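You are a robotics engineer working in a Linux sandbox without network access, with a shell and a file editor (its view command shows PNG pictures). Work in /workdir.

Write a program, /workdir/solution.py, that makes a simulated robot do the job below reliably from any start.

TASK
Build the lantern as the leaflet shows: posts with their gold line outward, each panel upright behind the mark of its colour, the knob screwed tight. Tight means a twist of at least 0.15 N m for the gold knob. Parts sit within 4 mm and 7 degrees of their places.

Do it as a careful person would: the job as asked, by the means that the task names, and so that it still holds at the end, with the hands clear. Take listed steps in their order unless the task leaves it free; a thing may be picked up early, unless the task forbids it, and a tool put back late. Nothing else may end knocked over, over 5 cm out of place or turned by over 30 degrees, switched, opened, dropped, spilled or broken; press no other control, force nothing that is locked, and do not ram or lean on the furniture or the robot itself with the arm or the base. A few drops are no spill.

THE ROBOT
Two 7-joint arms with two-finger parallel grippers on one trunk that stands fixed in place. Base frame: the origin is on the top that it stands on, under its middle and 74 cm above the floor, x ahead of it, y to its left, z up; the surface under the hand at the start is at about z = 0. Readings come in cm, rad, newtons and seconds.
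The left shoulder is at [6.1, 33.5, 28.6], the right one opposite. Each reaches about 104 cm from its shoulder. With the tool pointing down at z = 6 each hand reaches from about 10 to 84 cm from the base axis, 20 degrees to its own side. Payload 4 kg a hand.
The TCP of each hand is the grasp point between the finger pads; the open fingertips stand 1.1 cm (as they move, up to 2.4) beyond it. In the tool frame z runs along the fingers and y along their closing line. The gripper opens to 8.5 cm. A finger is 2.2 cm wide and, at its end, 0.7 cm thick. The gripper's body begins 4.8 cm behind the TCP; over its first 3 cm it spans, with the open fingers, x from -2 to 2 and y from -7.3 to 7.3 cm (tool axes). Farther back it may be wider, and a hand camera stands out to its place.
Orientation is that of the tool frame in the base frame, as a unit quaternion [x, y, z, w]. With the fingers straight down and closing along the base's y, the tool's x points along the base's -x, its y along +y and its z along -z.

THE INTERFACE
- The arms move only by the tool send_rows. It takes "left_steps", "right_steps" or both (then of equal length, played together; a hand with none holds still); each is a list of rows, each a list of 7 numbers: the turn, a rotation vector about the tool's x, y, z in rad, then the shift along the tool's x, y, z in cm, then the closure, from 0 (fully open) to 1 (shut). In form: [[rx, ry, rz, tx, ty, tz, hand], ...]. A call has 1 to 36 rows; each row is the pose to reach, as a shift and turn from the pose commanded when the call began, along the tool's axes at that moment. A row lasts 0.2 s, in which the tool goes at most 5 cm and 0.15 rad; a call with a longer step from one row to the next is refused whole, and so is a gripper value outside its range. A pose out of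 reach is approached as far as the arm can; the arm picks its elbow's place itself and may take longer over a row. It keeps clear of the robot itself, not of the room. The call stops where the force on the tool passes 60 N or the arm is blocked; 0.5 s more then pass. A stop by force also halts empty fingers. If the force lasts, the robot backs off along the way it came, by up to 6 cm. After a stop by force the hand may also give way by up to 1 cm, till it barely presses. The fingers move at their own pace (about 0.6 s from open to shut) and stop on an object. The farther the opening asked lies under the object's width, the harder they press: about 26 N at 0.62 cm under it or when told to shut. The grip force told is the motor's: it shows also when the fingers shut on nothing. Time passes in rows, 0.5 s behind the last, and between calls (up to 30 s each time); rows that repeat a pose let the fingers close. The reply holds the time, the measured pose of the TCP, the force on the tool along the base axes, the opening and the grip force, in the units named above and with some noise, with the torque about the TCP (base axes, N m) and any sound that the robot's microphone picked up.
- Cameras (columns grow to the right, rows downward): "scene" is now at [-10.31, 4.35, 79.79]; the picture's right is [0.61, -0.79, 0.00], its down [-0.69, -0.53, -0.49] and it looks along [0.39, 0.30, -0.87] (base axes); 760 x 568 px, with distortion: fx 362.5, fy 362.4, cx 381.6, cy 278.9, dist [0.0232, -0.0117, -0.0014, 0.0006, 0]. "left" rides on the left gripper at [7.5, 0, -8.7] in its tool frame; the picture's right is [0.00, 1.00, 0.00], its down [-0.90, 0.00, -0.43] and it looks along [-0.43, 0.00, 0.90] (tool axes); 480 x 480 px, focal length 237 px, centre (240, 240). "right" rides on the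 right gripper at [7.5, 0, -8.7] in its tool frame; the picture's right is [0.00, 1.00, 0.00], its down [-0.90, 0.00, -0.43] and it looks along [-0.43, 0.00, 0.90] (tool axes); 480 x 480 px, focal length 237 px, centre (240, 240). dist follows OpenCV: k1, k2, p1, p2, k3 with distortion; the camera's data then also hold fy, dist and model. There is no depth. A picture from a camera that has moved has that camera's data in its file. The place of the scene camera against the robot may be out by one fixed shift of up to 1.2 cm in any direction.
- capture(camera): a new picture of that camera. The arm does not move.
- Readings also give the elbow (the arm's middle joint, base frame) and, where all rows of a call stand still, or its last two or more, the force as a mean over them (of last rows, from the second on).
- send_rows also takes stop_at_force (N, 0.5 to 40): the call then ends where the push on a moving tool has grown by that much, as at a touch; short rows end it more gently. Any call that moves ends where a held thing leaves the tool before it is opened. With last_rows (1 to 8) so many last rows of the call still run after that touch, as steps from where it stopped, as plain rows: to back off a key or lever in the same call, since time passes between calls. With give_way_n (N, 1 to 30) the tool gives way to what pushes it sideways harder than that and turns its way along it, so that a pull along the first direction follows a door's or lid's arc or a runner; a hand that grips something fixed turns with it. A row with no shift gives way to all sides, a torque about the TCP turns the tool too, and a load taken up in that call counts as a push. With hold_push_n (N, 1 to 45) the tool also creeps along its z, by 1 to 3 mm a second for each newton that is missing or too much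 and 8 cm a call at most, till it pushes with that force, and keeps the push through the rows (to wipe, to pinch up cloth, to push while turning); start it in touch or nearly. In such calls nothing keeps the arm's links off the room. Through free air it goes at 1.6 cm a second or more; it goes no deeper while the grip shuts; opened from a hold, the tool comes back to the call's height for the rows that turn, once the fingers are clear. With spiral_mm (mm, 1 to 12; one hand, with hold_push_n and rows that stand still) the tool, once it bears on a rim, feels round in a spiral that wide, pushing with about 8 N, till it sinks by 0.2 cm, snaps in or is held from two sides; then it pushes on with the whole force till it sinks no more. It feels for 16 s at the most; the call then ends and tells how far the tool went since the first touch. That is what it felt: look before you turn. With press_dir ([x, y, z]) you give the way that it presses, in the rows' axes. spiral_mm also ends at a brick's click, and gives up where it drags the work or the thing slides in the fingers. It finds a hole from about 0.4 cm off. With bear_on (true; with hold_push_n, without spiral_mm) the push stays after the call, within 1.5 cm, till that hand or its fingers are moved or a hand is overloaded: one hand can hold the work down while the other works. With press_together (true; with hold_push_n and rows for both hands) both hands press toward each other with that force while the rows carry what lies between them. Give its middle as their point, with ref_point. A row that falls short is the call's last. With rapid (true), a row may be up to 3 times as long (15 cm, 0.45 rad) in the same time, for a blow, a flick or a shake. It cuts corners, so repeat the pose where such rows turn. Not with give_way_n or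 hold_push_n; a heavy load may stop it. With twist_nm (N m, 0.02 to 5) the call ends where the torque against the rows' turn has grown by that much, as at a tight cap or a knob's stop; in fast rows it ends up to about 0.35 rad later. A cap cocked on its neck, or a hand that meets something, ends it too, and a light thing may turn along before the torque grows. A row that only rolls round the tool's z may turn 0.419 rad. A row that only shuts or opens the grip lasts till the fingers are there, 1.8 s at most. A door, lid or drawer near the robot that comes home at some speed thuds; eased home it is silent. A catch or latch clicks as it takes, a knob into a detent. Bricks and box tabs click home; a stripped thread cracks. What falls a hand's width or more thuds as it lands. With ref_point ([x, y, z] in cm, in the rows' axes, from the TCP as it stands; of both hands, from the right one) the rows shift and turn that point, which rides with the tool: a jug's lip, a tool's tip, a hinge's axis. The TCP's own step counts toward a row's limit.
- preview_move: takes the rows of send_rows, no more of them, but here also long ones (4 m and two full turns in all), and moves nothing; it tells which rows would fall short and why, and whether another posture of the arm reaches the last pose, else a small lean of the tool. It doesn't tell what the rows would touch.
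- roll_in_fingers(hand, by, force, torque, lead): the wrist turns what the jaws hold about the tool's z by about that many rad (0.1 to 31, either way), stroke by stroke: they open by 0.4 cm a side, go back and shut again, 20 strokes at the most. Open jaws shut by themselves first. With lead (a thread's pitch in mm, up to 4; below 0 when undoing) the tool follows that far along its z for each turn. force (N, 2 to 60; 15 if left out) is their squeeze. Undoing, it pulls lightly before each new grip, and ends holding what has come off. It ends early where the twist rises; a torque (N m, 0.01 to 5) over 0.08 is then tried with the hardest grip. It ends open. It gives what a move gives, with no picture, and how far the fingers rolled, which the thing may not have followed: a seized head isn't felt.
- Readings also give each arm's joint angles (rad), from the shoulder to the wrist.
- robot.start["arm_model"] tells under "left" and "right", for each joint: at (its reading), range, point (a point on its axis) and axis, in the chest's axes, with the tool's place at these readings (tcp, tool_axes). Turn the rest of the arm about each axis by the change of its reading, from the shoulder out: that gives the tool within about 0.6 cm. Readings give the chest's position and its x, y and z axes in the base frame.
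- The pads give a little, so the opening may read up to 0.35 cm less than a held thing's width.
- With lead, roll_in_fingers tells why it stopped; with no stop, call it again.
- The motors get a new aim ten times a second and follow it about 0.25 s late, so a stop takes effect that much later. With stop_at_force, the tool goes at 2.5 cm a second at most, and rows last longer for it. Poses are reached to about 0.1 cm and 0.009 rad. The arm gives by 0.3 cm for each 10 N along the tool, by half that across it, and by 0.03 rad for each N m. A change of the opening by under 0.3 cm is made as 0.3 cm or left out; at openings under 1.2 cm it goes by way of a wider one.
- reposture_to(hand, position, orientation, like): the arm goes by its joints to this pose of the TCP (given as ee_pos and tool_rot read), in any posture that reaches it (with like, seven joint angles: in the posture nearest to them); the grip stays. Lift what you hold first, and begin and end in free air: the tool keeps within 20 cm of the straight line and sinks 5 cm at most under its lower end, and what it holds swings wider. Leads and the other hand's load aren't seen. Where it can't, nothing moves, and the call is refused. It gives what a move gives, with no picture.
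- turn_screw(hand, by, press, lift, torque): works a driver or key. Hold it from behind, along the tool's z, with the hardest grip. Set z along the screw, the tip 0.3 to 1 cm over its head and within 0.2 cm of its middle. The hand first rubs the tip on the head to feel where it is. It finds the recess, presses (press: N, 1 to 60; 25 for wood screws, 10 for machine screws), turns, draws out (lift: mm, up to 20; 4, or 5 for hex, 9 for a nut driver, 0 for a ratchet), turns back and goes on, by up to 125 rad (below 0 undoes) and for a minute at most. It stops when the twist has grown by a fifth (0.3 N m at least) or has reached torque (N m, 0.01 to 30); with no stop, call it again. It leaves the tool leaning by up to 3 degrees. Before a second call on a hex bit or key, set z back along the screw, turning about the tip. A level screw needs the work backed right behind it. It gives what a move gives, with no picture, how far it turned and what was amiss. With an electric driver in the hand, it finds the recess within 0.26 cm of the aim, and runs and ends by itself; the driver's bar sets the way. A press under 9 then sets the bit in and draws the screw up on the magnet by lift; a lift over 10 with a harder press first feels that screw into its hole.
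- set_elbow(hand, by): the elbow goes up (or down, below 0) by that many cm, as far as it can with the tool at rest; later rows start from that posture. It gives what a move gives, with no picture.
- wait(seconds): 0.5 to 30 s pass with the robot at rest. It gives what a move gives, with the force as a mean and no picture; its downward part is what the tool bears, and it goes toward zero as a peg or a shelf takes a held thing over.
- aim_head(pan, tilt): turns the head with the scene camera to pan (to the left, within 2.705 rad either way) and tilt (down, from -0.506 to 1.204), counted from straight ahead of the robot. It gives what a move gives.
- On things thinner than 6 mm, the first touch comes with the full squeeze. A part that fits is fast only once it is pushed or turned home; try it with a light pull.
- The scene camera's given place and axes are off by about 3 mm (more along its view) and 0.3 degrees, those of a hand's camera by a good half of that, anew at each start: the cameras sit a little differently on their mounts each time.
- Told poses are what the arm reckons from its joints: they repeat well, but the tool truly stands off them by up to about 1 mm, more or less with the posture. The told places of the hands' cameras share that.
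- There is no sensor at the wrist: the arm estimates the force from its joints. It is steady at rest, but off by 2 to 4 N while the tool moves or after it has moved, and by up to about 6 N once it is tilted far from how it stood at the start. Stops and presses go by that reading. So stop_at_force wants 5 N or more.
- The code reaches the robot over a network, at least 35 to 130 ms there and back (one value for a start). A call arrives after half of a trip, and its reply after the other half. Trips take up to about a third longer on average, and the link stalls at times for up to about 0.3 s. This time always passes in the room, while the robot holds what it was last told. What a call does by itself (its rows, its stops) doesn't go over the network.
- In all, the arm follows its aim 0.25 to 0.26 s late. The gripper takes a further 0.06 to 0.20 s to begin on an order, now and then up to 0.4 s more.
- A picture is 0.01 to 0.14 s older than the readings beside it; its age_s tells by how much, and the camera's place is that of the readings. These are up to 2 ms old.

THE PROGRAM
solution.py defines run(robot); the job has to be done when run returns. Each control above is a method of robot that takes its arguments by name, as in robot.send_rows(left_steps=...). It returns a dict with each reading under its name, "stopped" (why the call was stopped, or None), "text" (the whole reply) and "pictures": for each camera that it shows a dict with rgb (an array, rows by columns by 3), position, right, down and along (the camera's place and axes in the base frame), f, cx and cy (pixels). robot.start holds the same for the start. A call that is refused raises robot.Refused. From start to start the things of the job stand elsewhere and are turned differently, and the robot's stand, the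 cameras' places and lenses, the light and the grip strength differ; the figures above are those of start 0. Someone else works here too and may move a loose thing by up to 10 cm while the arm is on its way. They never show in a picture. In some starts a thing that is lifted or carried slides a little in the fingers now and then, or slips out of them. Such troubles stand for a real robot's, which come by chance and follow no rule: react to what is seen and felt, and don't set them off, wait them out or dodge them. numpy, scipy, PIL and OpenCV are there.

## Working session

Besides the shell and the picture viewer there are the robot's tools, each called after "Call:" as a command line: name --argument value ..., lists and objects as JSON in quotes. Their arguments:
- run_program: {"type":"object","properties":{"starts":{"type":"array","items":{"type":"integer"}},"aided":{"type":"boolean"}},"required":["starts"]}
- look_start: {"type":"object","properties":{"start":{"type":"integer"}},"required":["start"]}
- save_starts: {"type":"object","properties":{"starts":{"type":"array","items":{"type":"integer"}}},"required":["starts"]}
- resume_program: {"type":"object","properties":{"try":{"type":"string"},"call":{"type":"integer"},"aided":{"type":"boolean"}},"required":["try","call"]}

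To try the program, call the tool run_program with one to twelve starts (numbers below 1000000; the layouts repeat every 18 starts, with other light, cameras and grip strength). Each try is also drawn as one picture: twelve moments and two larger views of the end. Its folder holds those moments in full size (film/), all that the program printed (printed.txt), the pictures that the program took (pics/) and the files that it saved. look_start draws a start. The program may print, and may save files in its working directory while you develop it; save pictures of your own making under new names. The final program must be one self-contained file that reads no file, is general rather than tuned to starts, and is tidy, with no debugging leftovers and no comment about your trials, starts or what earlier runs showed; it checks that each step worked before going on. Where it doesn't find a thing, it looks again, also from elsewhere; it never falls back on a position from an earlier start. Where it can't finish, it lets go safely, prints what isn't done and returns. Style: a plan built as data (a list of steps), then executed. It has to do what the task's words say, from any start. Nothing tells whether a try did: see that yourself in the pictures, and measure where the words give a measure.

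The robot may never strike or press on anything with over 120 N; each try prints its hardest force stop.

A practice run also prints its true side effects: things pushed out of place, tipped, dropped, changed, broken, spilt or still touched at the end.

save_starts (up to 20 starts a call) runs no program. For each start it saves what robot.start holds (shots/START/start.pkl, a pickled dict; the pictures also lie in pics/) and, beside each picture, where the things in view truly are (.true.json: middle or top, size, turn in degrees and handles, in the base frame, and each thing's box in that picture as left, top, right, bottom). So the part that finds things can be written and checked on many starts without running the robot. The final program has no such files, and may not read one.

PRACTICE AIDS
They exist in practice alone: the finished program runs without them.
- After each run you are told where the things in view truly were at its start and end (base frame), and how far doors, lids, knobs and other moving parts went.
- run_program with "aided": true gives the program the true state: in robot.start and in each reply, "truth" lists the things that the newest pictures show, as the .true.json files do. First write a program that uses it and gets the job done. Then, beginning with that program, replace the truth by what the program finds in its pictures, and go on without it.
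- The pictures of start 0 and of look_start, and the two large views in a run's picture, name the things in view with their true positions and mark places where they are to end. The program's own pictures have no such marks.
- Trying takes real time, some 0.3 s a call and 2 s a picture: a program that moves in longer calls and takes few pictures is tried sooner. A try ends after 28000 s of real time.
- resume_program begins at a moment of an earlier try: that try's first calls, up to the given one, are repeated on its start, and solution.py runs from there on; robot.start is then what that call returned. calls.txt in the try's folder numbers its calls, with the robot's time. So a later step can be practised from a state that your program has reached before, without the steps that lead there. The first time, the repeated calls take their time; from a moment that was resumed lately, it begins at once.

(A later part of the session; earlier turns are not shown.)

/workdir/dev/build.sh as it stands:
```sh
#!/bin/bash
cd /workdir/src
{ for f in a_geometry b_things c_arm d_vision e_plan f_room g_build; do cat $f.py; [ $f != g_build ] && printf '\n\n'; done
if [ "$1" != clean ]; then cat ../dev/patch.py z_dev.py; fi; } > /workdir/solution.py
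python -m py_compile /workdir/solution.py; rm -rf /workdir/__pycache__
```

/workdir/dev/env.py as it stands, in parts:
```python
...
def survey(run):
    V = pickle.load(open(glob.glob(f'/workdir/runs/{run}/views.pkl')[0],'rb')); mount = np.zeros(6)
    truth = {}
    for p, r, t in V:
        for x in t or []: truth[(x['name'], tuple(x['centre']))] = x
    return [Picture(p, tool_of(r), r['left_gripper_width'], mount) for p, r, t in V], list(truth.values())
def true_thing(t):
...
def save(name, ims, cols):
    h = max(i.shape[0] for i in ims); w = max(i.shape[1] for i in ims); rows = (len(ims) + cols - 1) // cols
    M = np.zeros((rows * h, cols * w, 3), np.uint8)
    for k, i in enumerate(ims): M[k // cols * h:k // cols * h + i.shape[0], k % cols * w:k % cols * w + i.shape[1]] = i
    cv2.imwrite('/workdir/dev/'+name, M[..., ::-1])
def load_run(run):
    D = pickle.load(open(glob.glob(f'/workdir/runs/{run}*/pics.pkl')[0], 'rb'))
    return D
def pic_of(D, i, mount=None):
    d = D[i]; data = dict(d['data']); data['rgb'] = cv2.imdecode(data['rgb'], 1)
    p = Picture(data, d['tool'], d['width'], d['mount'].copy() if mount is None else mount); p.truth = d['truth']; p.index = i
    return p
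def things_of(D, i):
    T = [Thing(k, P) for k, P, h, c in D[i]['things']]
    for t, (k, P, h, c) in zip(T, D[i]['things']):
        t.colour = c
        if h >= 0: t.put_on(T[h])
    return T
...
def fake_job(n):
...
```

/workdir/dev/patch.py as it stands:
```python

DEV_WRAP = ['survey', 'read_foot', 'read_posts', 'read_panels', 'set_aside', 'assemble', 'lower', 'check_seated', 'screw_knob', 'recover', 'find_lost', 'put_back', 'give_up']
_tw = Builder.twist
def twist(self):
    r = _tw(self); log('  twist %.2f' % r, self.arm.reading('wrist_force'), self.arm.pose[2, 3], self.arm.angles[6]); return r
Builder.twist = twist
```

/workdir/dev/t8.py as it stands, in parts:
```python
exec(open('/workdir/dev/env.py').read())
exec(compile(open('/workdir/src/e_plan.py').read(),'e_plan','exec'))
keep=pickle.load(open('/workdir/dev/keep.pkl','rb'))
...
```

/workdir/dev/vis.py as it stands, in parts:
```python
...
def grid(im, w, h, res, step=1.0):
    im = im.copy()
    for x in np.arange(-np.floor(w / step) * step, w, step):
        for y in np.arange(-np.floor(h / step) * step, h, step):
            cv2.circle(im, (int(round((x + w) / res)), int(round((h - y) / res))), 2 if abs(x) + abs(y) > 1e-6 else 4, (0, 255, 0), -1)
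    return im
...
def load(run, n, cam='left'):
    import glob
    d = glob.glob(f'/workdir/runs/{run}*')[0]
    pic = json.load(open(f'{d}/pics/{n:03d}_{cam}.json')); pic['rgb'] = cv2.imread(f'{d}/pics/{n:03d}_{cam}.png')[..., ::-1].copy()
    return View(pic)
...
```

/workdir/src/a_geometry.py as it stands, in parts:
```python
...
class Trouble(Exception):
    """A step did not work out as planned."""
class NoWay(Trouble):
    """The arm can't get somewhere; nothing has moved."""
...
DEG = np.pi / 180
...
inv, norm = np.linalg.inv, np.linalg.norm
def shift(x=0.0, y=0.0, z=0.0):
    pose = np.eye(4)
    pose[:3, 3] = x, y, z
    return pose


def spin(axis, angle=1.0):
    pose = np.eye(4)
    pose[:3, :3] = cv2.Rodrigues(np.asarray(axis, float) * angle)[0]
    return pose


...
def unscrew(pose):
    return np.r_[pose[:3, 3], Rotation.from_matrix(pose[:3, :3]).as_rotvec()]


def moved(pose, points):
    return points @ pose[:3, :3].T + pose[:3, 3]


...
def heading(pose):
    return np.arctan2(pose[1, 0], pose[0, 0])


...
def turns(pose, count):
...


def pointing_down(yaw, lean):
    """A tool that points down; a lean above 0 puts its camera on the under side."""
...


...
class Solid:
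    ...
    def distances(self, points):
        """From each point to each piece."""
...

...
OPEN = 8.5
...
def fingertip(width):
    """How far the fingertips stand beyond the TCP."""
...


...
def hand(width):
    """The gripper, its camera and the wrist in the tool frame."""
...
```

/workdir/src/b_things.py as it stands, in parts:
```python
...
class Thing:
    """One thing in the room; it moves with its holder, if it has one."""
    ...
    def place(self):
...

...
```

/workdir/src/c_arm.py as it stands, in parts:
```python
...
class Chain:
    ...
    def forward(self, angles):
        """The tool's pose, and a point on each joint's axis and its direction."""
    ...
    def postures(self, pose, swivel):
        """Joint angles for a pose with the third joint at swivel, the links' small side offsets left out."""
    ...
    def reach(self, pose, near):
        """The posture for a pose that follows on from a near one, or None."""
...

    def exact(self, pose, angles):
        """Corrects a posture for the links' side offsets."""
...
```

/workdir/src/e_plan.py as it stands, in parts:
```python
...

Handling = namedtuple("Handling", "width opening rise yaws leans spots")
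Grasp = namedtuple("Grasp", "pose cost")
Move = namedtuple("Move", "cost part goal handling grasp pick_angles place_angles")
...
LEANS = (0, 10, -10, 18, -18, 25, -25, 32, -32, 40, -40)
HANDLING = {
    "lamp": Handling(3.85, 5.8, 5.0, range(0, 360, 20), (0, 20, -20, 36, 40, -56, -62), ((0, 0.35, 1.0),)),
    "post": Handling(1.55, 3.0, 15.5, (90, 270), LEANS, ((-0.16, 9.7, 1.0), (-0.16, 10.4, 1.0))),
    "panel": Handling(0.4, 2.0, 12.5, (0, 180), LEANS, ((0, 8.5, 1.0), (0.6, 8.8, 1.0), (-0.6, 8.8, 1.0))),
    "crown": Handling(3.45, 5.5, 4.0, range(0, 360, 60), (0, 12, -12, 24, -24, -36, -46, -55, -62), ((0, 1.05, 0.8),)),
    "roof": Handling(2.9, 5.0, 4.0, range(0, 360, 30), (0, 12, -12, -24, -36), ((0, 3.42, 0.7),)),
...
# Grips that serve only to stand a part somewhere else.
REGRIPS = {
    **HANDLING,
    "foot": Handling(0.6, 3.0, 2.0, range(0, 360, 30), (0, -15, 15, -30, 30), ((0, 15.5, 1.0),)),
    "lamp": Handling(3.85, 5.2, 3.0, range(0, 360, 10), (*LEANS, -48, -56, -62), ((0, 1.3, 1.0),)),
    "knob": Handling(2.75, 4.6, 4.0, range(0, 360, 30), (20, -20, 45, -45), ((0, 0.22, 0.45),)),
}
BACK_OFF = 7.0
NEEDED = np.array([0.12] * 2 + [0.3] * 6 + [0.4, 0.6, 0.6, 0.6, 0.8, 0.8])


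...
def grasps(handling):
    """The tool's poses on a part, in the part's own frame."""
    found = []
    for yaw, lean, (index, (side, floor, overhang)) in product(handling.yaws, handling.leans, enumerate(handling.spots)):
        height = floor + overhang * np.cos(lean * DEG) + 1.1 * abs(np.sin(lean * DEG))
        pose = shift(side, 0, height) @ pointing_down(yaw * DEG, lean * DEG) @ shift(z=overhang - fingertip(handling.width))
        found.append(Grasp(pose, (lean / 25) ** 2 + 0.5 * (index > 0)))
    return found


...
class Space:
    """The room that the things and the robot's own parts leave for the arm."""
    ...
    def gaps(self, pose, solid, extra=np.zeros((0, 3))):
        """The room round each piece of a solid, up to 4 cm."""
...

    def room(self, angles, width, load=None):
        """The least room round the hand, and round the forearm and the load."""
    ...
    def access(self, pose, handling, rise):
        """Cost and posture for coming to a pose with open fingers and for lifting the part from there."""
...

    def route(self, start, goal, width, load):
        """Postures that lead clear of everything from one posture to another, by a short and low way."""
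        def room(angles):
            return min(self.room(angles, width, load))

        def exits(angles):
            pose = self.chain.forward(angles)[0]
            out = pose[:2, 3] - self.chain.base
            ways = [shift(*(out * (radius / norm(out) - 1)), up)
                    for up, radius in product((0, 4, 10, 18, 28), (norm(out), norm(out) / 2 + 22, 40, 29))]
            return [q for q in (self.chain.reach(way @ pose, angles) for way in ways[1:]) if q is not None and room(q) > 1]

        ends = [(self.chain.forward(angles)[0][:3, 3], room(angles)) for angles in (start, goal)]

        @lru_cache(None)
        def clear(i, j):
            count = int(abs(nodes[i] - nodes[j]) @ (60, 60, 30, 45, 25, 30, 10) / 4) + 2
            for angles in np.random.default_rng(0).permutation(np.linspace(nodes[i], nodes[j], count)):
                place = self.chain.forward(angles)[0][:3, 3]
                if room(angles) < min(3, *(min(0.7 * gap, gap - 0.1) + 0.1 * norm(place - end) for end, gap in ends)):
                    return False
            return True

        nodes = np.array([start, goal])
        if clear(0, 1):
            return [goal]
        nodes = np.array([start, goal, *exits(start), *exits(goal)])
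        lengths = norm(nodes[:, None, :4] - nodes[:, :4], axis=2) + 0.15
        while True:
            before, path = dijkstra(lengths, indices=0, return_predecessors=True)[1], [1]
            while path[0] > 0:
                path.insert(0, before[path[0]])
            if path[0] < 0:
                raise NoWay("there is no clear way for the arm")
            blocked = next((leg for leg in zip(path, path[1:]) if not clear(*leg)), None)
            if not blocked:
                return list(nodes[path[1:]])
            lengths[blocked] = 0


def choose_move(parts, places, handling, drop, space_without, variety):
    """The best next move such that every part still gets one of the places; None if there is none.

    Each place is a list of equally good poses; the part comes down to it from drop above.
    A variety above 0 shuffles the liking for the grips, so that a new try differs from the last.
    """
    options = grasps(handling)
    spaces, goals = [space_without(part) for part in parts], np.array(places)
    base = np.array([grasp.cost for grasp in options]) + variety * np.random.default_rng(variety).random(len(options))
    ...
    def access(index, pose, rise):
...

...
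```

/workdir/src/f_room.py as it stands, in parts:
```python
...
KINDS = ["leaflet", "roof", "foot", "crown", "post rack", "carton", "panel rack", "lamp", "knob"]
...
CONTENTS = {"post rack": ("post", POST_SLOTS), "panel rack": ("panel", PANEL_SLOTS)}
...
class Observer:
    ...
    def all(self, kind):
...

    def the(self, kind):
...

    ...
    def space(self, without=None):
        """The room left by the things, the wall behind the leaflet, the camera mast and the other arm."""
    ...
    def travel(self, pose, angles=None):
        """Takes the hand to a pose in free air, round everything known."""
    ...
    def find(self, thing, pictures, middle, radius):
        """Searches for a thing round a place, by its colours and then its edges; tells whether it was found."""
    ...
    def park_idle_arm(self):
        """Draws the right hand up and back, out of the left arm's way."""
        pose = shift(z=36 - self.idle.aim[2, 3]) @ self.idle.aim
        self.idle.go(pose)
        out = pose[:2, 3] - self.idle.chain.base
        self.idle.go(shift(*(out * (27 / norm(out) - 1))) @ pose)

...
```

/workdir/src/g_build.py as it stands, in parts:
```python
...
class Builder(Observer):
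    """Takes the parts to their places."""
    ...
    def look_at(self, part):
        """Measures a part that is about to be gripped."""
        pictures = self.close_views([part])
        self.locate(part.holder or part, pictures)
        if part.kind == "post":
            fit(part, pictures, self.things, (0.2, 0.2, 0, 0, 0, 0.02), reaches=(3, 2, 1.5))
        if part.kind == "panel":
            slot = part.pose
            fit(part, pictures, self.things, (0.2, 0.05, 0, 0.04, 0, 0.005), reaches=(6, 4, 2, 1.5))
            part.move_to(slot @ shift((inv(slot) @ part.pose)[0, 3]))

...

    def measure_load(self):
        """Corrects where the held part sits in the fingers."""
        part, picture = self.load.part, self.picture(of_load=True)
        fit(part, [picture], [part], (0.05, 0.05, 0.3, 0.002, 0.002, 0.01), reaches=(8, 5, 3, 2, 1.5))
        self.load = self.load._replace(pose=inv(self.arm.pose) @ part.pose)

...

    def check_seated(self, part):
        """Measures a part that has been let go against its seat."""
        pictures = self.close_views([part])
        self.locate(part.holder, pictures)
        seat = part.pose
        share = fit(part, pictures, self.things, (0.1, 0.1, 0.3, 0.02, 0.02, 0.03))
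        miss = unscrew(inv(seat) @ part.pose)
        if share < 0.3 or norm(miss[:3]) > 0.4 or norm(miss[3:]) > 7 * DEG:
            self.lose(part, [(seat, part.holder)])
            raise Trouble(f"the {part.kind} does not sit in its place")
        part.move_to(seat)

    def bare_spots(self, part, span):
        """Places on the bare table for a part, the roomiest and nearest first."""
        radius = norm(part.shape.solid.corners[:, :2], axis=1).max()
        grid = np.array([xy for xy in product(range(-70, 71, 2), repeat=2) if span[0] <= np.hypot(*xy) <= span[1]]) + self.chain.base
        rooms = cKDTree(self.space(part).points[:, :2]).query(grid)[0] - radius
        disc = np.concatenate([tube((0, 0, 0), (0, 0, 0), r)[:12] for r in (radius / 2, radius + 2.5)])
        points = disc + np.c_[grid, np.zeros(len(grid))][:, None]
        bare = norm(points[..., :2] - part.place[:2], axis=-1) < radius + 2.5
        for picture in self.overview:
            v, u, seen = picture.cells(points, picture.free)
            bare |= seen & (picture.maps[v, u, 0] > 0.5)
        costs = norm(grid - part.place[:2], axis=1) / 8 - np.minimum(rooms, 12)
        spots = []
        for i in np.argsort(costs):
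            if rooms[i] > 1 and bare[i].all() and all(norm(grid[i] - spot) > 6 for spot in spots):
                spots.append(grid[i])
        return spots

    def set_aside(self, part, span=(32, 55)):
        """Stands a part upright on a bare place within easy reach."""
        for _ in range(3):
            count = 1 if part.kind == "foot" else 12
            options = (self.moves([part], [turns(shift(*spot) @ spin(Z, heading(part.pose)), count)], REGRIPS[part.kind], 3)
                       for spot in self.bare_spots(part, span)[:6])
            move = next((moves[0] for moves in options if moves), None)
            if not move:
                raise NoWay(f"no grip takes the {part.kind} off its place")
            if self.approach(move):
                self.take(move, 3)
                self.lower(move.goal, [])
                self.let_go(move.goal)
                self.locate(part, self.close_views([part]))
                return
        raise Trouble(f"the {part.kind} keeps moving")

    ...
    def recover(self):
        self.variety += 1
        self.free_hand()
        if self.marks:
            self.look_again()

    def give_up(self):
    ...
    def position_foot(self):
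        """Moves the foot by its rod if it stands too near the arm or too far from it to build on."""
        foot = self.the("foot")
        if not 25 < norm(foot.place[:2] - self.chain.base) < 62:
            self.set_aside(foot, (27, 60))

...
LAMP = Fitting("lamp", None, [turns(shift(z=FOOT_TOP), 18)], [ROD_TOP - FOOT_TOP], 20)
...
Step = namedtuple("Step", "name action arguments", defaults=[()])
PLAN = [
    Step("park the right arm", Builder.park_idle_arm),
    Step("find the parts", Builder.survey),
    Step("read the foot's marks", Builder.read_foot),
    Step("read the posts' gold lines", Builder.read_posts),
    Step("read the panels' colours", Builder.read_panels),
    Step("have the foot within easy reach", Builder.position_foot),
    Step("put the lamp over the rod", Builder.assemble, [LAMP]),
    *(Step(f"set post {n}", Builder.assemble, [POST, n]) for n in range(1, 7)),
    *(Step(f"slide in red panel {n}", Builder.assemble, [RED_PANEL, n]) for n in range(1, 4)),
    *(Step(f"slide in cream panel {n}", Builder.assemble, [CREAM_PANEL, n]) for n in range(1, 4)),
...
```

```bash
cd /workdir && cat > dev/t11.py <<'EOF'
exec(open('/workdir/dev/env.py').read())
D=load_run('020_start7'); job=fake_job(7); job.things=things_of(D,17); job.overview=[pic_of(D,i,job.mount) for i in range(7)]
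lamp=job.the('lamp'); sp=job.space(lamp); h=REGRIPS['lamp']
print(lamp.place,[p.place for p in job.all('post')], job.chain.links)
out=lamp.place[:2]-job.chain.base; az=np.arctan2(out[1],out[0])
for floor,wd,op,oh in ((2.0,3.9,4.8,0.8),(3.0,3.1,4.0,0.6),(3.2,3.1,4.0,0.3)):
 for roll in (0,8,-8,16,-16):
  res=[]
  for yaw in list(range(90,180,4))+list(range(180,270,6)):
    for lean in list(range(-32,-12,2))+list(range(-72,-32,4)):
        height = floor + oh*np.cos(lean * DEG) + 1.1 * abs(np.sin(lean * DEG))
        pose=shift(*lamp.place)@spin(Z,az)@shift(0,0,height)@pointing_down(yaw*DEG,lean*DEG)@spin(X,roll*DEG)@shift(z=oh-fingertip(wd))
        if not any(job.chain.postures(pose,sw) for sw in (0,.4,-.4)): continue
        r=[(sp.gaps(pose@shift(z=-b),hand(op))/NEEDED) for b in (0,2.5,7)]+[sp.gaps(shift(z=u)@pose,hand(wd))/NEEDED for u in (1,3)]
        r=np.array(r); res.append((r[0].min(),r.min(),floor,roll,yaw,lean,[int(x) for x in np.unravel_index(r.argmin(),r.shape)]))
  res.sort(key=lambda r:-r[1])
  for r in res[:2]: print('%.2f %.2f'%r[:2],r[2:])
EOF
python dev/t11.py
```

```text
[67.265 87.029  0.   ] [array([64.82 , 78.867,  0.9  ]), array([60.983, 74.926,  0.9  ]), array([57.146, 70.985,  0.9  ]), array([61.237, 82.355,  0.9  ]), array([57.401, 78.414,  0.9  ]), array([53.564, 74.473,  0.9  ])] [42.077 31.436 30.95 ]
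-0.52 -0.52 (2.0, 0, 150, -20, [0, 9])
-0.62 -0.62 (2.0, 0, 122, -72, [0, 3])
-0.65 -0.65 (2.0, 8, 114, -72, [0, 7])
-0.77 -0.77 (2.0, 8, 110, -56, [0, 7])
0.75 0.22 (2.0, -8, 154, -24, [1, 7])
0.14 0.03 (2.0, -8, 158, -24, [2, 5])
-0.55 -0.55 (2.0, 16, 102, -60, [0, 7])
-0.68 -0.68 (2.0, 16, 106, -72, [0, 7])
1.37 1.34 (2.0, -16, 166, -24, [1, 7])
0.89 0.74 (2.0, -16, 170, -22, [4, 10])
0.66 0.66 (3.0, 0, 122, -72, [0, 7])
0.41 0.41 (3.0, 0, 122, -68, [0, 7])
0.79 0.79 (3.0, 8, 110, -60, [0, 7])
0.59 0.59 (3.0, 8, 114, -72, [0, 3])
1.25 1.25 (3.0, -8, 154, -24, [0, 9])
0.90 0.90 (3.0, -8, 130, -72, [0, 3])
1.12 1.12 (3.0, 16, 102, -64, [0, 3])
0.47 0.47 (3.0, 16, 102, -60, [0, 7])
1.73 1.67 (3.0, -16, 166, -24, [4, 10])
1.25 1.25 (3.0, -16, 138, -72, [0, 3])
0.96 0.96 (3.2, 0, 122, -72, [0, 7])
0.82 0.82 (3.2, 0, 122, -68, [0, 3])
1.19 1.19 (3.2, 8, 110, -60, [0, 7])
1.02 1.02 (3.2, 8, 114, -72, [0, 3])
1.31 1.31 (3.2, -8, 130, -72, [0, 3])
1.23 1.23 (3.2, -8, 154, -24, [0, 7])
1.12 1.12 (3.2, 16, 102, -64, [0, 7])
0.88 0.88 (3.2, 16, 102, -60, [0, 7])
1.72 1.72 (3.2, -16, 166, -24, [0, 9])
1.64 1.64 (3.2, -16, 138, -72, [0, 7])
```

```bash
cd /workdir && cat >> dev/env.py <<'EOF'
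def topview(things, marks=(), sc=5):
    im = np.full((120*sc, 120*sc, 3), 255, np.uint8); px = lambda p: (np.c_[105 - p[:,1], 105 - p[:,0]] * sc).astype(np.int32)
    col = dict(any=(90,90,90), red=(220,30,30), brown=(100,60,40), tan=(220,180,120), white=(200,200,200), gold=(230,190,0))
    for r in (25, 62, 84): cv2.circle(im, tuple(px(np.array([[6,33]]))[0]), r*sc, (180,180,255))
    cv2.circle(im, tuple(px(np.array([[6,33]]))[0]), 5*sc, (0,0,255))
    for t in things:
        for pc in t.shape.solid.pieces: cv2.fillConvexPoly(im, cv2.convexHull(px(moved(t.pose, pc.corners))), col[pc.colour])
    for k, m in enumerate(marks): cv2.putText(im, str(k), tuple(px(np.array([m]))[0]), 0, 0.5, (0,120,0), 2)
    return im
EOF
cat > dev/t11.py <<'EOF'
exec(open('/workdir/dev/env.py').read())
ims=[]
for run,n in (('020_start9',9),('020_start0',0)):
    D=load_run(run); job=fake_job(n); job.overview=P=[pic_of(D,i,job.mount) for i in range(7)]
    for kind in KINDS:
        thing=Thing(kind,np.eye(4)); content,slots=CONTENTS.get(kind,(None,[]))
        for slot in slots: Thing(content,slot,thing)
        if job.find(thing,P,job.chain.base+(35,10),68): job.things+=thing.group
    ims.append(topview(job.things,job.bare_spots(job.the('foot'),(27,60))[:8]))
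save('o.png',ims,2)
EOF
python dev/t11.py
```

```text
(no output)
```

View /workdir/dev/o.png

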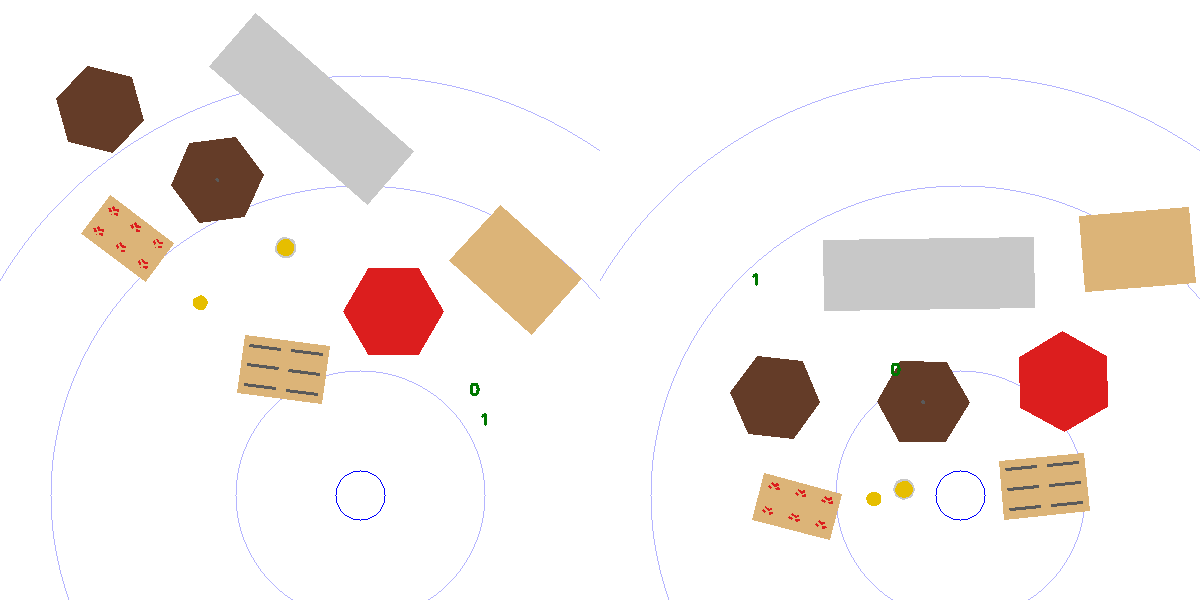

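```bash
cd /workdir && python - <<'EOF'
p='src/e_plan.py'; s=open(p).read()
s=s.replace('Handling = namedtuple("Handling", "width opening rise yaws leans spots")','Handling = namedtuple("Handling", "width opening rise yaws leans spots rolls", defaults=[(0,)])')
a=s.index('REGRIPS = {'); b=s.index('BACK_OFF = ')
s=s[:a]+'''REGRIPS = {
    "foot": [Handling(0.6, 3.0, 1.5, range(0, 360, 30), (0, -15, 15, -30, 30), ((0, 15.5, 1.0),))],
    "lamp": [Handling(3.85, 5.2, 3.0, range(0, 360, 15), (*LEANS, -48, -56, -62), ((0, 1.3, 1.0),)),
             Handling(3.1, 4.1, 3.0, range(0, 360, 6), (-12, -24, -36, -60, -72), ((0, 3.0, 0.6),), (0, 8, -8, 14, -14))],
    "crown": [HANDLING["crown"]],
    "roof": [HANDLING["roof"]],
    "knob": [Handling(2.75, 4.6, 4.0, range(0, 360, 30), (20, -20, 45, -45), ((0, 0.22, 0.45),))],
}
'''+s[b:]
s=s.replace('''    for yaw, lean, (index, (side, floor, overhang)) in product(handling.yaws, handling.leans, enumerate(handling.spots)):
        height = floor + overhang * np.cos(lean * DEG) + 1.1 * abs(np.sin(lean * DEG))
        pose = shift(side, 0, height) @ pointing_down(yaw * DEG, lean * DEG) @ shift(z=overhang - fingertip(handling.width))
        found.append(Grasp(pose, (lean / 25) ** 2 + 0.5 * (index > 0)))
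''','''    for yaw, lean, roll, spot in product(handling.yaws, handling.leans, handling.rolls, handling.spots):
        side, floor, overhang = spot
        height = floor + overhang * np.cos(lean * DEG) + 1.1 * abs(np.sin(lean * DEG))
        pose = shift(side, 0, height) @ pointing_down(yaw * DEG, lean * DEG) @ spin(X, roll * DEG)
        found.append(Grasp(pose @ shift(z=overhang - fingertip(handling.width)),
                           (lean / 25) ** 2 + abs(roll) / 5 + 0.5 * (spot != handling.spots[0])))
''')
open(p,'w').write(s)

p='src/g_build.py'; s=open(p).read()
s=s.replace("costs = norm(grid - part.place[:2], axis=1) / 8 - np.minimum(rooms, 12)","costs = norm(grid - part.place[:2], axis=1) / 4 - np.minimum(rooms, 7)")
s=s.replace('''REGRIPS[part.kind], 3)
                       for spot in self.bare_spots(part, span)[:6])''','''handling, 3)
                       for spot in self.bare_spots(part, span)[:6] for handling in REGRIPS[part.kind])''')
s=s.replace('''            self.set_aside(foot, (27, 60))''','''            self.look_again()
            self.set_aside(foot, (27, 60))''')
s=s.replace('''    Step("have the foot within easy reach", Builder.position_foot),
    Step("put the lamp over the rod", Builder.assemble, [LAMP]),
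''','''    Step("put the lamp over the rod", Builder.assemble, [LAMP]),
    Step("have the foot within easy reach", Builder.position_foot),
''')
open(p,'w').write(s)
EOF
cat > dev/sim.py <<'EOF'
# kinematic dry run of the plan on surveyed layouts
exec(open('/workdir/dev/env.py').read())
class Refused(Exception): pass
def surveyed(run):
    D=load_run(run); n=int(run.split('start')[1]); job=fake_job(n%18); job.overview=P=[pic_of(D,i,job.mount) for i in range(7)]
    i=next((i for i,d in enumerate(D) if i>16 and any(c for *_,c in d['things'])),None)
    if i is not None and n!=0:
        job.things=things_of(D,i)
    else:
        for kind in KINDS:
            thing=Thing(kind,np.eye(4)); content,slots=CONTENTS.get(kind,(None,[]))
            for slot in slots: Thing(content,slot,thing)
            if job.find(thing,P,job.chain.base+(35,10),68): job.things+=thing.group
        for k,p in enumerate(job.all('panel')): p.colour='red' if k<3 else 'cream'
    job.marks=['red','cream']*3
    return job
def dry(job, verbose=False):
    arm=job.arm; arm.reply=dict(arm.reply); st=dict(swings=0,loaded=0,high=0)
    def setq(q,pose):
        arm.reply['left_joint angles']=q; arm.reply['left_ee_pos']=pose[:3,3]; arm.reply['left_tool_rot']=Rotation.from_matrix(pose[:3,:3]).as_quat(); arm.aim=pose
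    def rows(poses,**o):
        for p in poses:
            q=job.chain.exact(p,arm.angles)
            if norm(unscrew(inv(p)@job.chain.forward(q)[0]))>0.3 or (abs(q)>job.chain.high).any(): raise Trouble('sim: short %s'%q)
            setq(q,p)
        return False
    def swing(q,pose=None):
        setq(q,job.chain.forward(q)[0] if pose is None else pose); st['swings']+=1
        if job.load: st['loaded']+=1; st['high']=max(st['high'],moved(arm.pose@job.load.pose,job.load.part.shape.solid.corners)[:,2].min())
    def grip(w): arm.reply['left_gripper_width']=w
    arm.rows,arm.swing,arm.grip=rows,swing,grip
    job.pinch=lambda move: grip(move.handling.width)
    for n in ('look_at','locate','close_views','check_seated','measure_load'): setattr(job,n,lambda *a,**k:None)
    def look_again(): grip(OPEN); job.travel(shift(*job.chain.base,42)@shift(30)@pointing_down(0,0))
    job.look_again=look_again
    class P:
        free=None; maps=np.ones((1,1,1))
        def cells(s,pts,f):
            z=np.zeros(pts.shape[:-1],int); l=job.the('leaflet'); loc=moved(inv(l.pose),pts)
            ok=sum(p.cells(pts,p.free)[2]&(p.maps[p.cells(pts,p.free)[:2]+(0,)]>.5) for p in ov)>0
            for t in start: ok|=norm(pts[...,:2]-t[:2],axis=-1)<t[2]
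            return z,z,ok
    ov=job.overview; start=[(*t.place[:2],t.shape.solid.radius+2) for t in job.things if t.kind in('lamp','crown','roof','knob')]; job.overview=[P()]
    job.run_down=lambda *a: setattr(job,'way_out',arm.aim@shift(z=-7)) or True; job.turn_tight=lambda m: grip(4.6) or True
    out=[]; _m=job.moves
    def moves(*a):
        r=_m(*a)
        if r: out.append('%s%.0f@%d'%(r[0].part.kind[:2],r[0].cost,round(np.degrees(np.arcsin(-r[0].grasp[2,0])))))
        return r
    job.moves=moves; _s=job.set_aside
    def set_aside(part,*a):
        was=part.place.copy(); _s(part,*a); out.append('[ASIDE %s by %.0f]'%(part.kind,norm(part.place-was)))
    job.set_aside=set_aside
    rows([shift(z=k)@arm.aim for k in range(8)])
    return out,st
def play(job,out,first='put the lamp'):
    k=next(i for i,s in enumerate(PLAN) if s.name.startswith(first))
    for step in PLAN[k:]:
        for attempt in range(3):
            try:
                if attempt: job.recover()
                getattr(job,step.action.__name__)(*step.arguments); job.variety=0; break
            except Trouble as e: out.append('<<%s: %s>>'%(step.name,e))
        else: return
if __name__=='__main__':
  for run in sys.argv[1:]:
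    job=surveyed(run); t0=time.time(); out,st=dry(job); play(job,out)
    print(run,'r=%.0f'%norm(job.the('foot').place[:2]-job.chain.base),'%.0fs'%(time.time()-t0),st['swings'],st['loaded'],'%.0f'%st['high'],' '.join(out),flush=True)
EOF
(python dev/sim.py 020_start0 020_start7 & python dev/sim.py 020_start9 020_start12; wait)
```

```text
020_start9 r=69 2s 4 3 32 la3@40 <<have the foot within easy reach: a place is out of the arm's reach>> <<have the foot within easy reach: a place is out of the arm's reach>> <<have the foot within easy reach: a place is out of the arm's reach>>
020_start0 r=20 1s 5 3 26 la6@40 <<have the foot within easy reach: a place is out of the arm's reach>> <<have the foot within easy reach: a place is out of the arm's reach>> <<have the foot within easy reach: a place is out of the arm's reach>>
020_start7 r=52 14s 0 0 0 <<put the lamp over the rod: no grip takes the lamp off its place>> <<put the lamp over the rod: a place is out of the arm's reach>> <<put the lamp over the rod: a place is out of the arm's reach>>
020_start12 r=45 27s 67 34 32 la3@40 po1@-10 po1@-18 po1@-18 po1@18 po1@-10 po1@18 pa3@25 pa3@25 pa4@-10 pa5@25 pa5@25 pa5@18 cr0@0 ro1@12 kn7@-45 [ASIDE knob by 5] kn1@0
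```

```bash
cd /workdir && sed -i 's/@shift(30)@pointing_down(0,0))/@shift(30)@pointing_down(0,0)@spin(Z,.5))/' dev/sim.py && cat > dev/t11.py <<'EOF'
__name__='x'
exec(open('/workdir/dev/sim.py').read())
job=surveyed('020_start7'); lamp=job.the('lamp'); sp=job.space(lamp); h=REGRIPS['lamp'][1]
print(lamp.pose, job.bare_spots(lamp,(32,55))[:6])
res=[]
for g in grasps(h):
    pose=lamp.pose@g.pose
    if not any(job.chain.postures(pose,sw) for sw in (0,.4,-.4)): continue
    r=np.array([(sp.gaps(pose@shift(z=-b),hand(h.opening))/NEEDED) for b in (0,2.5,7)]+[sp.gaps(shift(z=u)@pose,hand(h.width))/NEEDED for u in (0,1,3)])
    res.append((r.min(),g.cost,np.unravel_index(r.argmin(),r.shape),sp.access(pose,h,3)))
res.sort(key=lambda r:-r[0])
for r in res[:6]: print(r)
EOF
python dev/t11.py; python dev/sim.py 020_start0 020_start9
```

```text
[[ 1.     0.013  0.    67.265]
 [-0.013  1.     0.    87.029]
 [ 0.     0.     1.     0.   ]
 [ 0.     0.     0.     1.   ]] [array([52.01, 63.  ]), array([36.01, 67.  ]), array([42.01, 71.  ]), array([42.01, 59.  ]), array([40.01, 45.  ]), array([42.01, 51.  ])]
(np.float64(0.9641805549357179), 2.5216000000000003, (np.int64(0), np.int64(9)), (inf, None))
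(np.float64(0.9120943621018137), 3.7215999999999996, (np.int64(0), np.int64(9)), (inf, None))
(np.float64(0.5570767810679585), 5.76, (np.int64(0), np.int64(7)), (inf, None))
(np.float64(0.506391298141029), 9.8944, (np.int64(0), np.int64(7)), (inf, None))
(np.float64(0.4576663219126657), 11.0944, (np.int64(0), np.int64(7)), (inf, None))
(np.float64(0.28412765518369615), 11.0944, (np.int64(0), np.int64(3)), (inf, None))
020_start0 r=28 20s 43 20 26 la6@40 fo1@15 [ASIDE foot by 9] po1@18 po1@18 po1@18 po2@10 po2@-10 po4@25 pa5@18 <<slide in red panel 1: there is no clear way for the arm>> pa5@18 <<slide in red panel 1: there is no clear way for the arm>> pa5@18 <<slide in red panel 1: there is no clear way for the arm>>
020_start9 r=58 33s 78 43 40 la3@40 fo1@15 [ASIDE foot by 12] po1@-10 po1@-18 po1@-18 po1@-18 po2@10 po2@-10 <<set post 6: there is no clear way for the arm>> po3@-10 <<set post 6: there is no clear way for the arm>> po3@0 pa2@-10 pa2@10 pa3@25 pa2@-10 pa3@25 pa3@25 cr4@-46 ro0@0 kn0@0
```

```bash
cd /workdir && cat > dev/t11.py <<'EOF'
__name__='x'
exec(open('/workdir/dev/sim.py').read())
_r=Space.route
def route(self,start,goal,width,load):
    try: return _r(self,start,goal,width,load)
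    except NoWay:
        print('NOWAY',start,goal)
        for q in (start,goal):
            pose=self.chain.forward(q)[0]; out=pose[:2,3]-self.chain.base
            print(' end',pose[:3,3],'r',norm(out),np.array(self.room(q,width,load)))
            for up in (0,4,10,18,28):
                row=[]
                for radius in (norm(out), norm(out) / 2 + 22, 40, 29):
                    e=self.chain.reach(shift(*(out * (radius / norm(out) - 1)), up)@pose,q)
                    row.append('-' if e is None else str(np.array(self.room(e,width,load)).round(1)))
                print('   ',up,*row)
        raise SystemExit
Space.route=route
job=surveyed(sys.argv[1]); out,st=dry(job); play(job,out)
EOF
python dev/t11.py 020_start0 > dev/o1.txt & python dev/t11.py 020_start9; wait; cat dev/o1.txt
```

```text
NOWAY [-0.742  0.676  0.001  0.945  0.032  1.35  -0.19 ] [-0.345  0.992  0.     0.66  -0.127  1.61   2.327]
 end [51.842 76.236 29.399] r 63.01151055629252 [4. 4.]
    0 [4. 4.] [4. 4.] [4. 4.] [4. 4.]
    4 [4. 4.] [4. 4.] [4. 4.] [4. 4.]
    10 [4. 4.] [4. 4.] [4. 4.] [4. 4.]
    18 - [4. 4.] [4. 4.] [4. 4.]
    28 - - - -
 end [66.562 50.431 18.599] r 63.017472450235886 [3.234 3.6  ]
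    0 [3.3 3.6] [2.2 1.4] [4. 4.] -
    4 [4. 4.] [4.  1.4] [4. 4.] -
    10 - [4.  2.5] [4. 4.] [4. 4.]
    18 - [4. 4.] [4. 4.] [4. 4.]
    28 - - - [4. 4.]
NOWAY [-1.167  0.133  0.044  2.269 -0.387  1.064 -0.629] [1.466 0.256 0.002 2.053 0.002 1.147 0.005]
 end [22.122 46.629 19.025] r 21.11278629475167 [3.091 5.   ]
    0 [3.2 5. ] [1.7 5. ] [4. 5.] [2. 5.]
    4 [4. 5.] [3. 5.] [4. 5.] [2.7 5. ]
    10 [4. 5.] [4. 5.] [4. 5.] [4. 5.]
    18 [4. 5.] [4. 5.] [4. 5.] [4. 5.]
    28 - [4. 5.] - [4. 5.]
 end [ 8.513  8.775 18.715] r 24.34295499822032 [2.102 5.   ]
    0 [2.1 5. ] [-0.9 -1.4] [-1.9 -2. ] [0.6 2.9]
    4 [2.1 5. ] [-1.4 -1.3] [-1.9 -1.9] [-0.3  2.9]
    10 [2.2 5. ] [-1.6 -1.3] [-1.9 -1.9] [-0.3  3. ]
    18 [2.3 5. ] [-1.8 -1.3] [-1.9 -1.7] [-0.3  3. ]
    28 - - - -
```

```bash
cd /workdir && python - <<'EOF'
p='src/e_plan.py'; s=open(p).read()
a=s.index('    def route(self'); b=s.index('def choose_move(')
s=s[:a]+'''    def route(self, start, goal, width, load):
        """Postures that lead clear of everything from one posture to another, by a short and low way."""
        def room(angles):
            return min(self.room(angles, width, load))

        def exits(angles, swings):
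            pose = self.chain.forward(angles)[0]
            out = pose[:2, 3] - self.chain.base
            ways = [shift(*(out * (radius / norm(out) - 1)), up)
                    for up, radius in product((0, 4, 10, 18, 28), (norm(out), norm(out) / 2 + 22, 40, 29))]
            found = [q for q in (self.chain.reach(way @ pose, angles) for way in ways[1:]) if q is not None]
            return [q for q in (q + np.eye(7)[0] * swing for q, swing in product(found, swings)) if room(q) > 1.5]

        ends = [(self.chain.forward(angles)[0][:3, 3], room(angles)) for angles in (start, goal)]

        @lru_cache(None)
        def clear(a, b, margin):
            count = int(abs(np.subtract(a, b)) @ (60, 60, 30, 45, 25, 30, 10) / 4) + 2
            for angles in np.random.default_rng(0).permutation(np.linspace(a, b, count)):
                place = self.chain.forward(angles)[0][:3, 3]
                if room(angles) < min(margin, *(min(0.7 * gap, gap - 0.1) + 0.1 * norm(place - end) for end, gap in ends)):
                    return False
            return True

        for swings, margin in (((), 3), ((0,), 3), ((0, 0.25, -0.25), 1.8)):
            nodes = np.array([start, goal, *exits(start, swings), *exits(goal, swings)])
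            lengths = norm(nodes[:, None, :4] - nodes[:, :4], axis=2) + 0.15
            while (before := dijkstra(lengths, indices=0, return_predecessors=True)[1])[1] >= 0:
                path = [1]
                while path[0]:
                    path.insert(0, before[path[0]])
                blocked = next(((i, j) for i, j in zip(path, path[1:]) if not clear(tuple(nodes[i]), tuple(nodes[j]), margin)), None)
                if not blocked:
                    return list(nodes[path[1:]])
                lengths[blocked] = 0
        raise NoWay("there is no clear way for the arm")


'''+s[b:]
s=s.replace("range(0, 360, 6), (-12, -24, -36, -60, -72), ((0, 3.0, 0.6),), (0, 8, -8, 14, -14))]","range(0, 360, 5), (-18, -22, -26, -60, -72), ((0, 3.1, 0.5),), (0, 8, -8, 14, -14))]")
open(p,'w').write(s)
EOF
(python dev/sim.py 020_start0 020_start12 & python dev/sim.py 020_start9 020_start7; wait)
```

```text
020_start9 r=58 31s 70 39 40 la3@40 fo1@15 [ASIDE foot by 12] po1@-10 po1@-18 po1@-18 po1@-18 po2@10 po2@-10 pa2@-10 pa2@10 pa3@25 pa2@-10 pa3@25 pa3@25 cr4@-46 ro0@0 kn0@0
020_start0 r=28 22s 43 20 26 la6@40 fo1@15 [ASIDE foot by 9] po1@18 po1@18 po1@18 po2@10 po2@-10 po4@25 pa5@18 <<slide in red panel 1: there is no clear way for the arm>> pa5@18 <<slide in red panel 1: there is no clear way for the arm>> pa5@18 <<slide in red panel 1: there is no clear way for the arm>>
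020_start12 r=45 30s 67 34 32 la3@40 po1@-10 po1@-18 po1@-18 po1@18 po1@-10 po1@18 pa3@25 pa3@25 pa4@-10 pa5@25 pa5@25 pa5@18 cr0@0 ro1@12 kn7@-45 [ASIDE knob by 5] kn1@0
020_start7 r=52 49s 2 0 0 <<put the lamp over the rod: no grip takes the lamp off its place>> <<put the lamp over the rod: no grip takes the lamp off its place>> <<put the lamp over the rod: no grip takes the lamp off its place>>
```

```bash
cd /workdir && cat > dev/t11.py <<'EOF'
__name__='x'
exec(open('/workdir/dev/sim.py').read())
job=surveyed('020_start0'); sp=job.space()
q=np.array([1.466,0.256,0.002,2.053,0.002,1.147,0.005]); P=job.chain.forward(q)[0]; q=job.chain.reach(shift(z=10)@P,q)
print(job.idle.pose[:3,3])
for d in np.arange(0,1.6,.15):
    a=q-np.eye(7)[0]*d; pose=job.chain.forward(a)[0]; loc=moved(inv(pose),sp.points); D=hand(.4).distances(loc); i,k=np.unravel_index(D.argmin(),D.shape)
    print('%.2f'%d,pose[:3,3],'%.1f'%D.min(),k,sp.points[i],np.array(sp.room(a,.4)))
job=surveyed('020_start7'); lamp=job.the('lamp'); sp=job.space(lamp); h=REGRIPS['lamp'][1]
res=[]
for g in grasps(h):
    pose=lamp.pose@g.pose
    if not any(job.chain.postures(pose,sw) for sw in (0,.4,-.4)): continue
    r=np.array([(sp.gaps(pose@shift(z=-b),hand(h.opening))/NEEDED) for b in (0,2.5,7)]+[sp.gaps(shift(z=u)@pose,hand(h.width))/NEEDED for u in (0,1,3)])
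    if r.min()>.8: res.append((r.min(),g.cost,np.unravel_index(r.argmin(),r.shape),sp.access(pose,h,3),job.chain.postures(pose,0)))
res.sort(key=lambda r:-r[0])
for r in res[:6]: print(r)
EOF
python dev/t11.py
```

```text
[ 23.418 -12.386  36.   ]
0.00 [ 8.388  8.788 28.715] 2.2 12 [14.761 -7.409 45.672] [2.185 5.   ]
0.15 [11.978  9.416 28.715] 0.5 12 [18.421 -3.744 43.737] [0.494 4.477]
0.30 [15.433 10.573 28.715] 0.5 12 [18.421 -3.744 43.737] [0.499 1.036]
0.45 [18.677 12.233 28.715] 1.1 12 [23.421 -2.404 43.737] [1.077 1.562]
0.60 [21.637 14.36  28.715] 3.6 12 [28.422 -3.748 45.672] [3.581 5.   ]
0.75 [24.245 16.905 28.715] 7.7 12 [28.418 -3.726 36.   ] [4. 5.]
0.90 [26.444 19.811 28.715] 13.1 10 [10.51  30.389 30.673] [4. 5.]
1.05 [28.184 23.013 28.715] 12.6 11 [52.695 28.291 17.733] [4. 5.]
1.20 [29.425 26.439 28.715] 12.3 1 [24.912 40.264 18.717] [4. 5.]
1.35 [30.141 30.012 28.715] 9.7 1 [24.912 40.264 18.717] [4. 5.]
1.50 [30.315 33.652 28.715] 7.8 0 [24.885 40.479 19.7  ] [4. 5.]
(np.float64(0.9990877289985844), 3.8815999999999997, (np.int64(0), np.int64(7)), (inf, None), [array([-0.887,  1.326,  0.   ,  0.442, -0.469,  1.118,  0.674]), array([-0.887,  1.326,  0.   ,  0.442,  2.672, -1.118, -2.468])])
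(np.float64(0.9850964474205393), 9.8944, (np.int64(0), np.int64(3)), (inf, None), [array([-1.11 ,  1.603,  0.   ,  0.391, -1.343,  1.306,  1.984]), array([-1.11 ,  1.603,  0.   ,  0.391,  1.798, -1.306, -1.158])])
(np.float64(0.9835292429116531), 3.5744, (np.int64(4), np.int64(10)), (inf, None), [array([-0.865,  1.366,  0.   ,  0.32 , -0.388,  1.204,  0.497]), array([-0.865,  1.366,  0.   ,  0.32 ,  2.754, -1.204, -2.644])])
```

```bash
cd /workdir && python - <<'EOF'
p='src/e_plan.py'; s=open(p).read()
a=s.index('def choose_move(')
s=s[:a]+'''def choose_moves(parts, places, handling, drop, space_without, variety):
    """A move for each part such that all get one of the places, the easiest first.

    Each place is a list of equally good poses; the part comes down to it from drop above.
    A variety above 0 shuffles the liking for the grips, so that a new try differs from the last.
    """
    spaces, goals, known = [space_without(part) for part in parts], np.array(places), {}

    def access(index, pose, rise):
        key = index, rise, (pose.round(2) + 0.0).tobytes()
        if key not in known:
            known[key] = spaces[index].access(pose, handling, rise)
        return known[key]

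    options = [grasp for grasp in grasps(handling)
               if len(parts) > 1 or access(0, parts[0].pose @ grasp.pose, handling.rise)[1] is not None]
    likings = np.array([grasp.cost for grasp in options]) + variety * np.random.default_rng(variety).random(len(options))
    base = likings + np.array([norm(goals[..., :2, 3] - part.place[:2], axis=-1) / 15 for part in parts])[..., None]
    picks, puts = np.zeros((len(parts), len(options))), np.zeros((*goals.shape[:2], len(options)))
    moves, settled = [], not options
    while not settled:
        total = (picks[:, None, None] + puts + base).reshape(len(parts), len(places), -1)
        moves, settled = [], True
        for i, j in zip(*linear_sum_assignment(np.minimum(total.min(2), 1e3))):
            if np.isinf(total[i, j].min()):
                continue
            variant, k = divmod(total[i, j].argmin(), len(options))
            picks[i, k], pick = access(i, parts[i].pose @ options[k].pose, handling.rise)
            if pick is not None:
                puts[j, variant, k], place = access(0, goals[j, variant] @ options[k].pose, drop)
            cost = picks[i, k] + puts[j, variant, k] + base[i, j, variant, k]
            if cost < total[i, j].min() + 0.5:
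                moves.append(Move(cost, parts[i], goals[j, variant], handling, options[k].pose, pick, place))
            else:
                settled = False
    return sorted(moves, key=lambda move: move.cost)
'''
s=s.replace("range(0, 360, 5), (-18, -22, -26, -60, -72), ((0, 3.1, 0.5),), (0, 8, -8, 14, -14))]","range(0, 360, 5), range(-16, -32, -2), ((0, 3.1, 0.5),), (0, 8, -8, 16, -16))]")
open(p,'w').write(s)
p='src/g_build.py'; s=open(p).read()
s=s.replace("choose_move(","choose_moves(")
s=s.replace('''            options = (self.moves([part], [turns(shift(*spot) @ spin(Z, heading(part.pose)), count)], handling, 3)
                       for spot in self.bare_spots(part, span)[:6] for handling in REGRIPS[part.kind])
''','''            goals = [goal for spot in self.bare_spots(part, span)[:4] for goal in turns(shift(*spot) @ spin(Z, heading(part.pose)), count)]
            options = (self.moves([part], [goals], handling, 3) for handling in REGRIPS[part.kind] if goals)
''')
open(p,'w').write(s)
p='src/z_dev.py'; s=open(p).read()
s=s.replace("choose_move","choose_moves"); open(p,'w').write(s)
p='src/f_room.py'; s=open(p).read()
s=s.replace("(27 / norm(out) - 1)","(20 / norm(out) - 1)"); open(p,'w').write(s)
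p='dev/env.py'; s=open(p).read()
s=s.replace("(27 / norm(out) - 1)","(20 / norm(out) - 1)"); open(p,'w').write(s)
EOF
(python dev/sim.py 020_start0 020_start12 & python dev/sim.py 020_start9 020_start7; wait)
```

```text
020_start9 r=58 27s 74 41 40 la5@40 fo1@15 [ASIDE foot by 11] po2@-18 po2@-18 po2@-18 po2@-10 po3@10 po4@-10 pa3@10 pa4@10 pa4@-10 pa4@25 pa4@-18 pa6@25 cr6@-46 ro3@0 kn4@20 [ASIDE knob by 4] kn2@0
020_start0 r=28 28s 103 51 32 la7@40 fo2@15 [ASIDE foot by 9] po3@18 po3@18 po4@18 po5@-10 po5@10 po6@25 pa7@18 pa7@18 pa12@-18 pa8@25 pa8@25 pa11@-32 cr2@12 ro3@12 kn7@20 [ASIDE knob by 18] kn4@0
020_start7 r=52 26s 74 40 34 la9@-24 [ASIDE lamp by 28] la4@40 po3@-10 po3@-18 po3@-18 po3@-18 po3@-10 po4@-10 pa3@10 pa4@10 pa5@10 pa4@25 pa5@18 pa5@25 cr2@-12 ro3@12 kn2@0
020_start12 r=45 34s 96 47 34 la4@40 po3@-10 po3@-18 po3@18 po3@-18 po3@-10 po4@18 pa4@25 pa5@25 pa5@-10 pa6@25 pa7@18 pa8@25 cr2@0 ro2@12 kn7@-45 [ASIDE knob by 3] kn4@20 [ASIDE knob by 0] kn4@20 [ASIDE knob by 0] kn4@20 [ASIDE knob by 0] kn4@20 [ASIDE knob by 0] <<screw the knob tight: the knob can't be taken up>> kn4@20 [ASIDE knob by 0] kn4@20 [ASIDE knob by 0] kn4@20 [ASIDE knob by 0] kn4@20 [ASIDE knob by 0] kn4@20 [ASIDE knob by 0] <<screw the knob tight: the knob can't be taken up>> kn4@20 [ASIDE knob by 0] kn4@20 [ASIDE knob by 0] kn4@20 [ASIDE knob by 0] kn4@20 [ASIDE knob by 0] kn4@20 [ASIDE knob by 0] <<screw the knob tight: the knob can't be taken up>>
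```

```bash
cd /workdir && python - <<'EOF'
p='src/g_build.py'; s=open(p).read()
a=s.index("        costs = norm(grid - part.place"); b=s.index("    def set_aside")
s=s[:a]+'''        costs = np.where(bare.all(1) & (rooms > 1), norm(grid - part.place[:2], axis=1) / 5 - np.minimum(rooms, 10), np.inf)
        spots = []
        for i in np.argsort(costs):
            if costs[i] < costs.min() + 1 + self.variety and all(norm(grid[i] - spot) > 5 for spot in spots):
                spots.append(grid[i])
        return spots

'''+s[b:]
open(p,'w').write(s)
EOF
(python dev/sim.py 020_start0 020_start12 & python dev/sim.py 020_start9 020_start7; wait); dev/build.sh
```

```text
020_start9 r=58 27s 71 38 40 la5@40 fo1@15 [ASIDE foot by 12] po3@-18 po3@-18 po3@-18 po3@-10 po4@10 po4@-10 pa3@10 pa4@25 pa4@10 pa4@-25 pa4@-18 pa6@25 cr7@-46 ro3@0 kn2@0
020_start0 r=28 32s 103 51 32 la7@40 fo2@15 [ASIDE foot by 9] po3@18 po3@18 po4@18 po5@-10 po5@10 po6@25 pa7@18 pa7@18 pa12@-18 pa8@25 pa8@25 pa11@-32 cr2@12 ro3@12 kn8@20 [ASIDE knob by 21] kn3@0
020_start7 r=52 28s 74 40 34 la9@-24 [ASIDE lamp by 28] la4@40 po3@-10 po3@-18 po3@-18 po3@-18 po3@-10 po4@-10 pa3@10 pa4@10 pa5@10 pa4@25 pa5@18 pa5@25 cr2@-12 ro3@12 kn2@0
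020_start12 r=45 25s 66 35 34 la4@40 po3@-10 po3@-18 po3@18 po3@-18 po3@-10 po4@18 pa4@25 pa5@25 pa5@-10 pa6@25 pa7@18 pa8@25 cr2@0 ro2@12 kn7@-45 [ASIDE knob by 14] kn2@0
```

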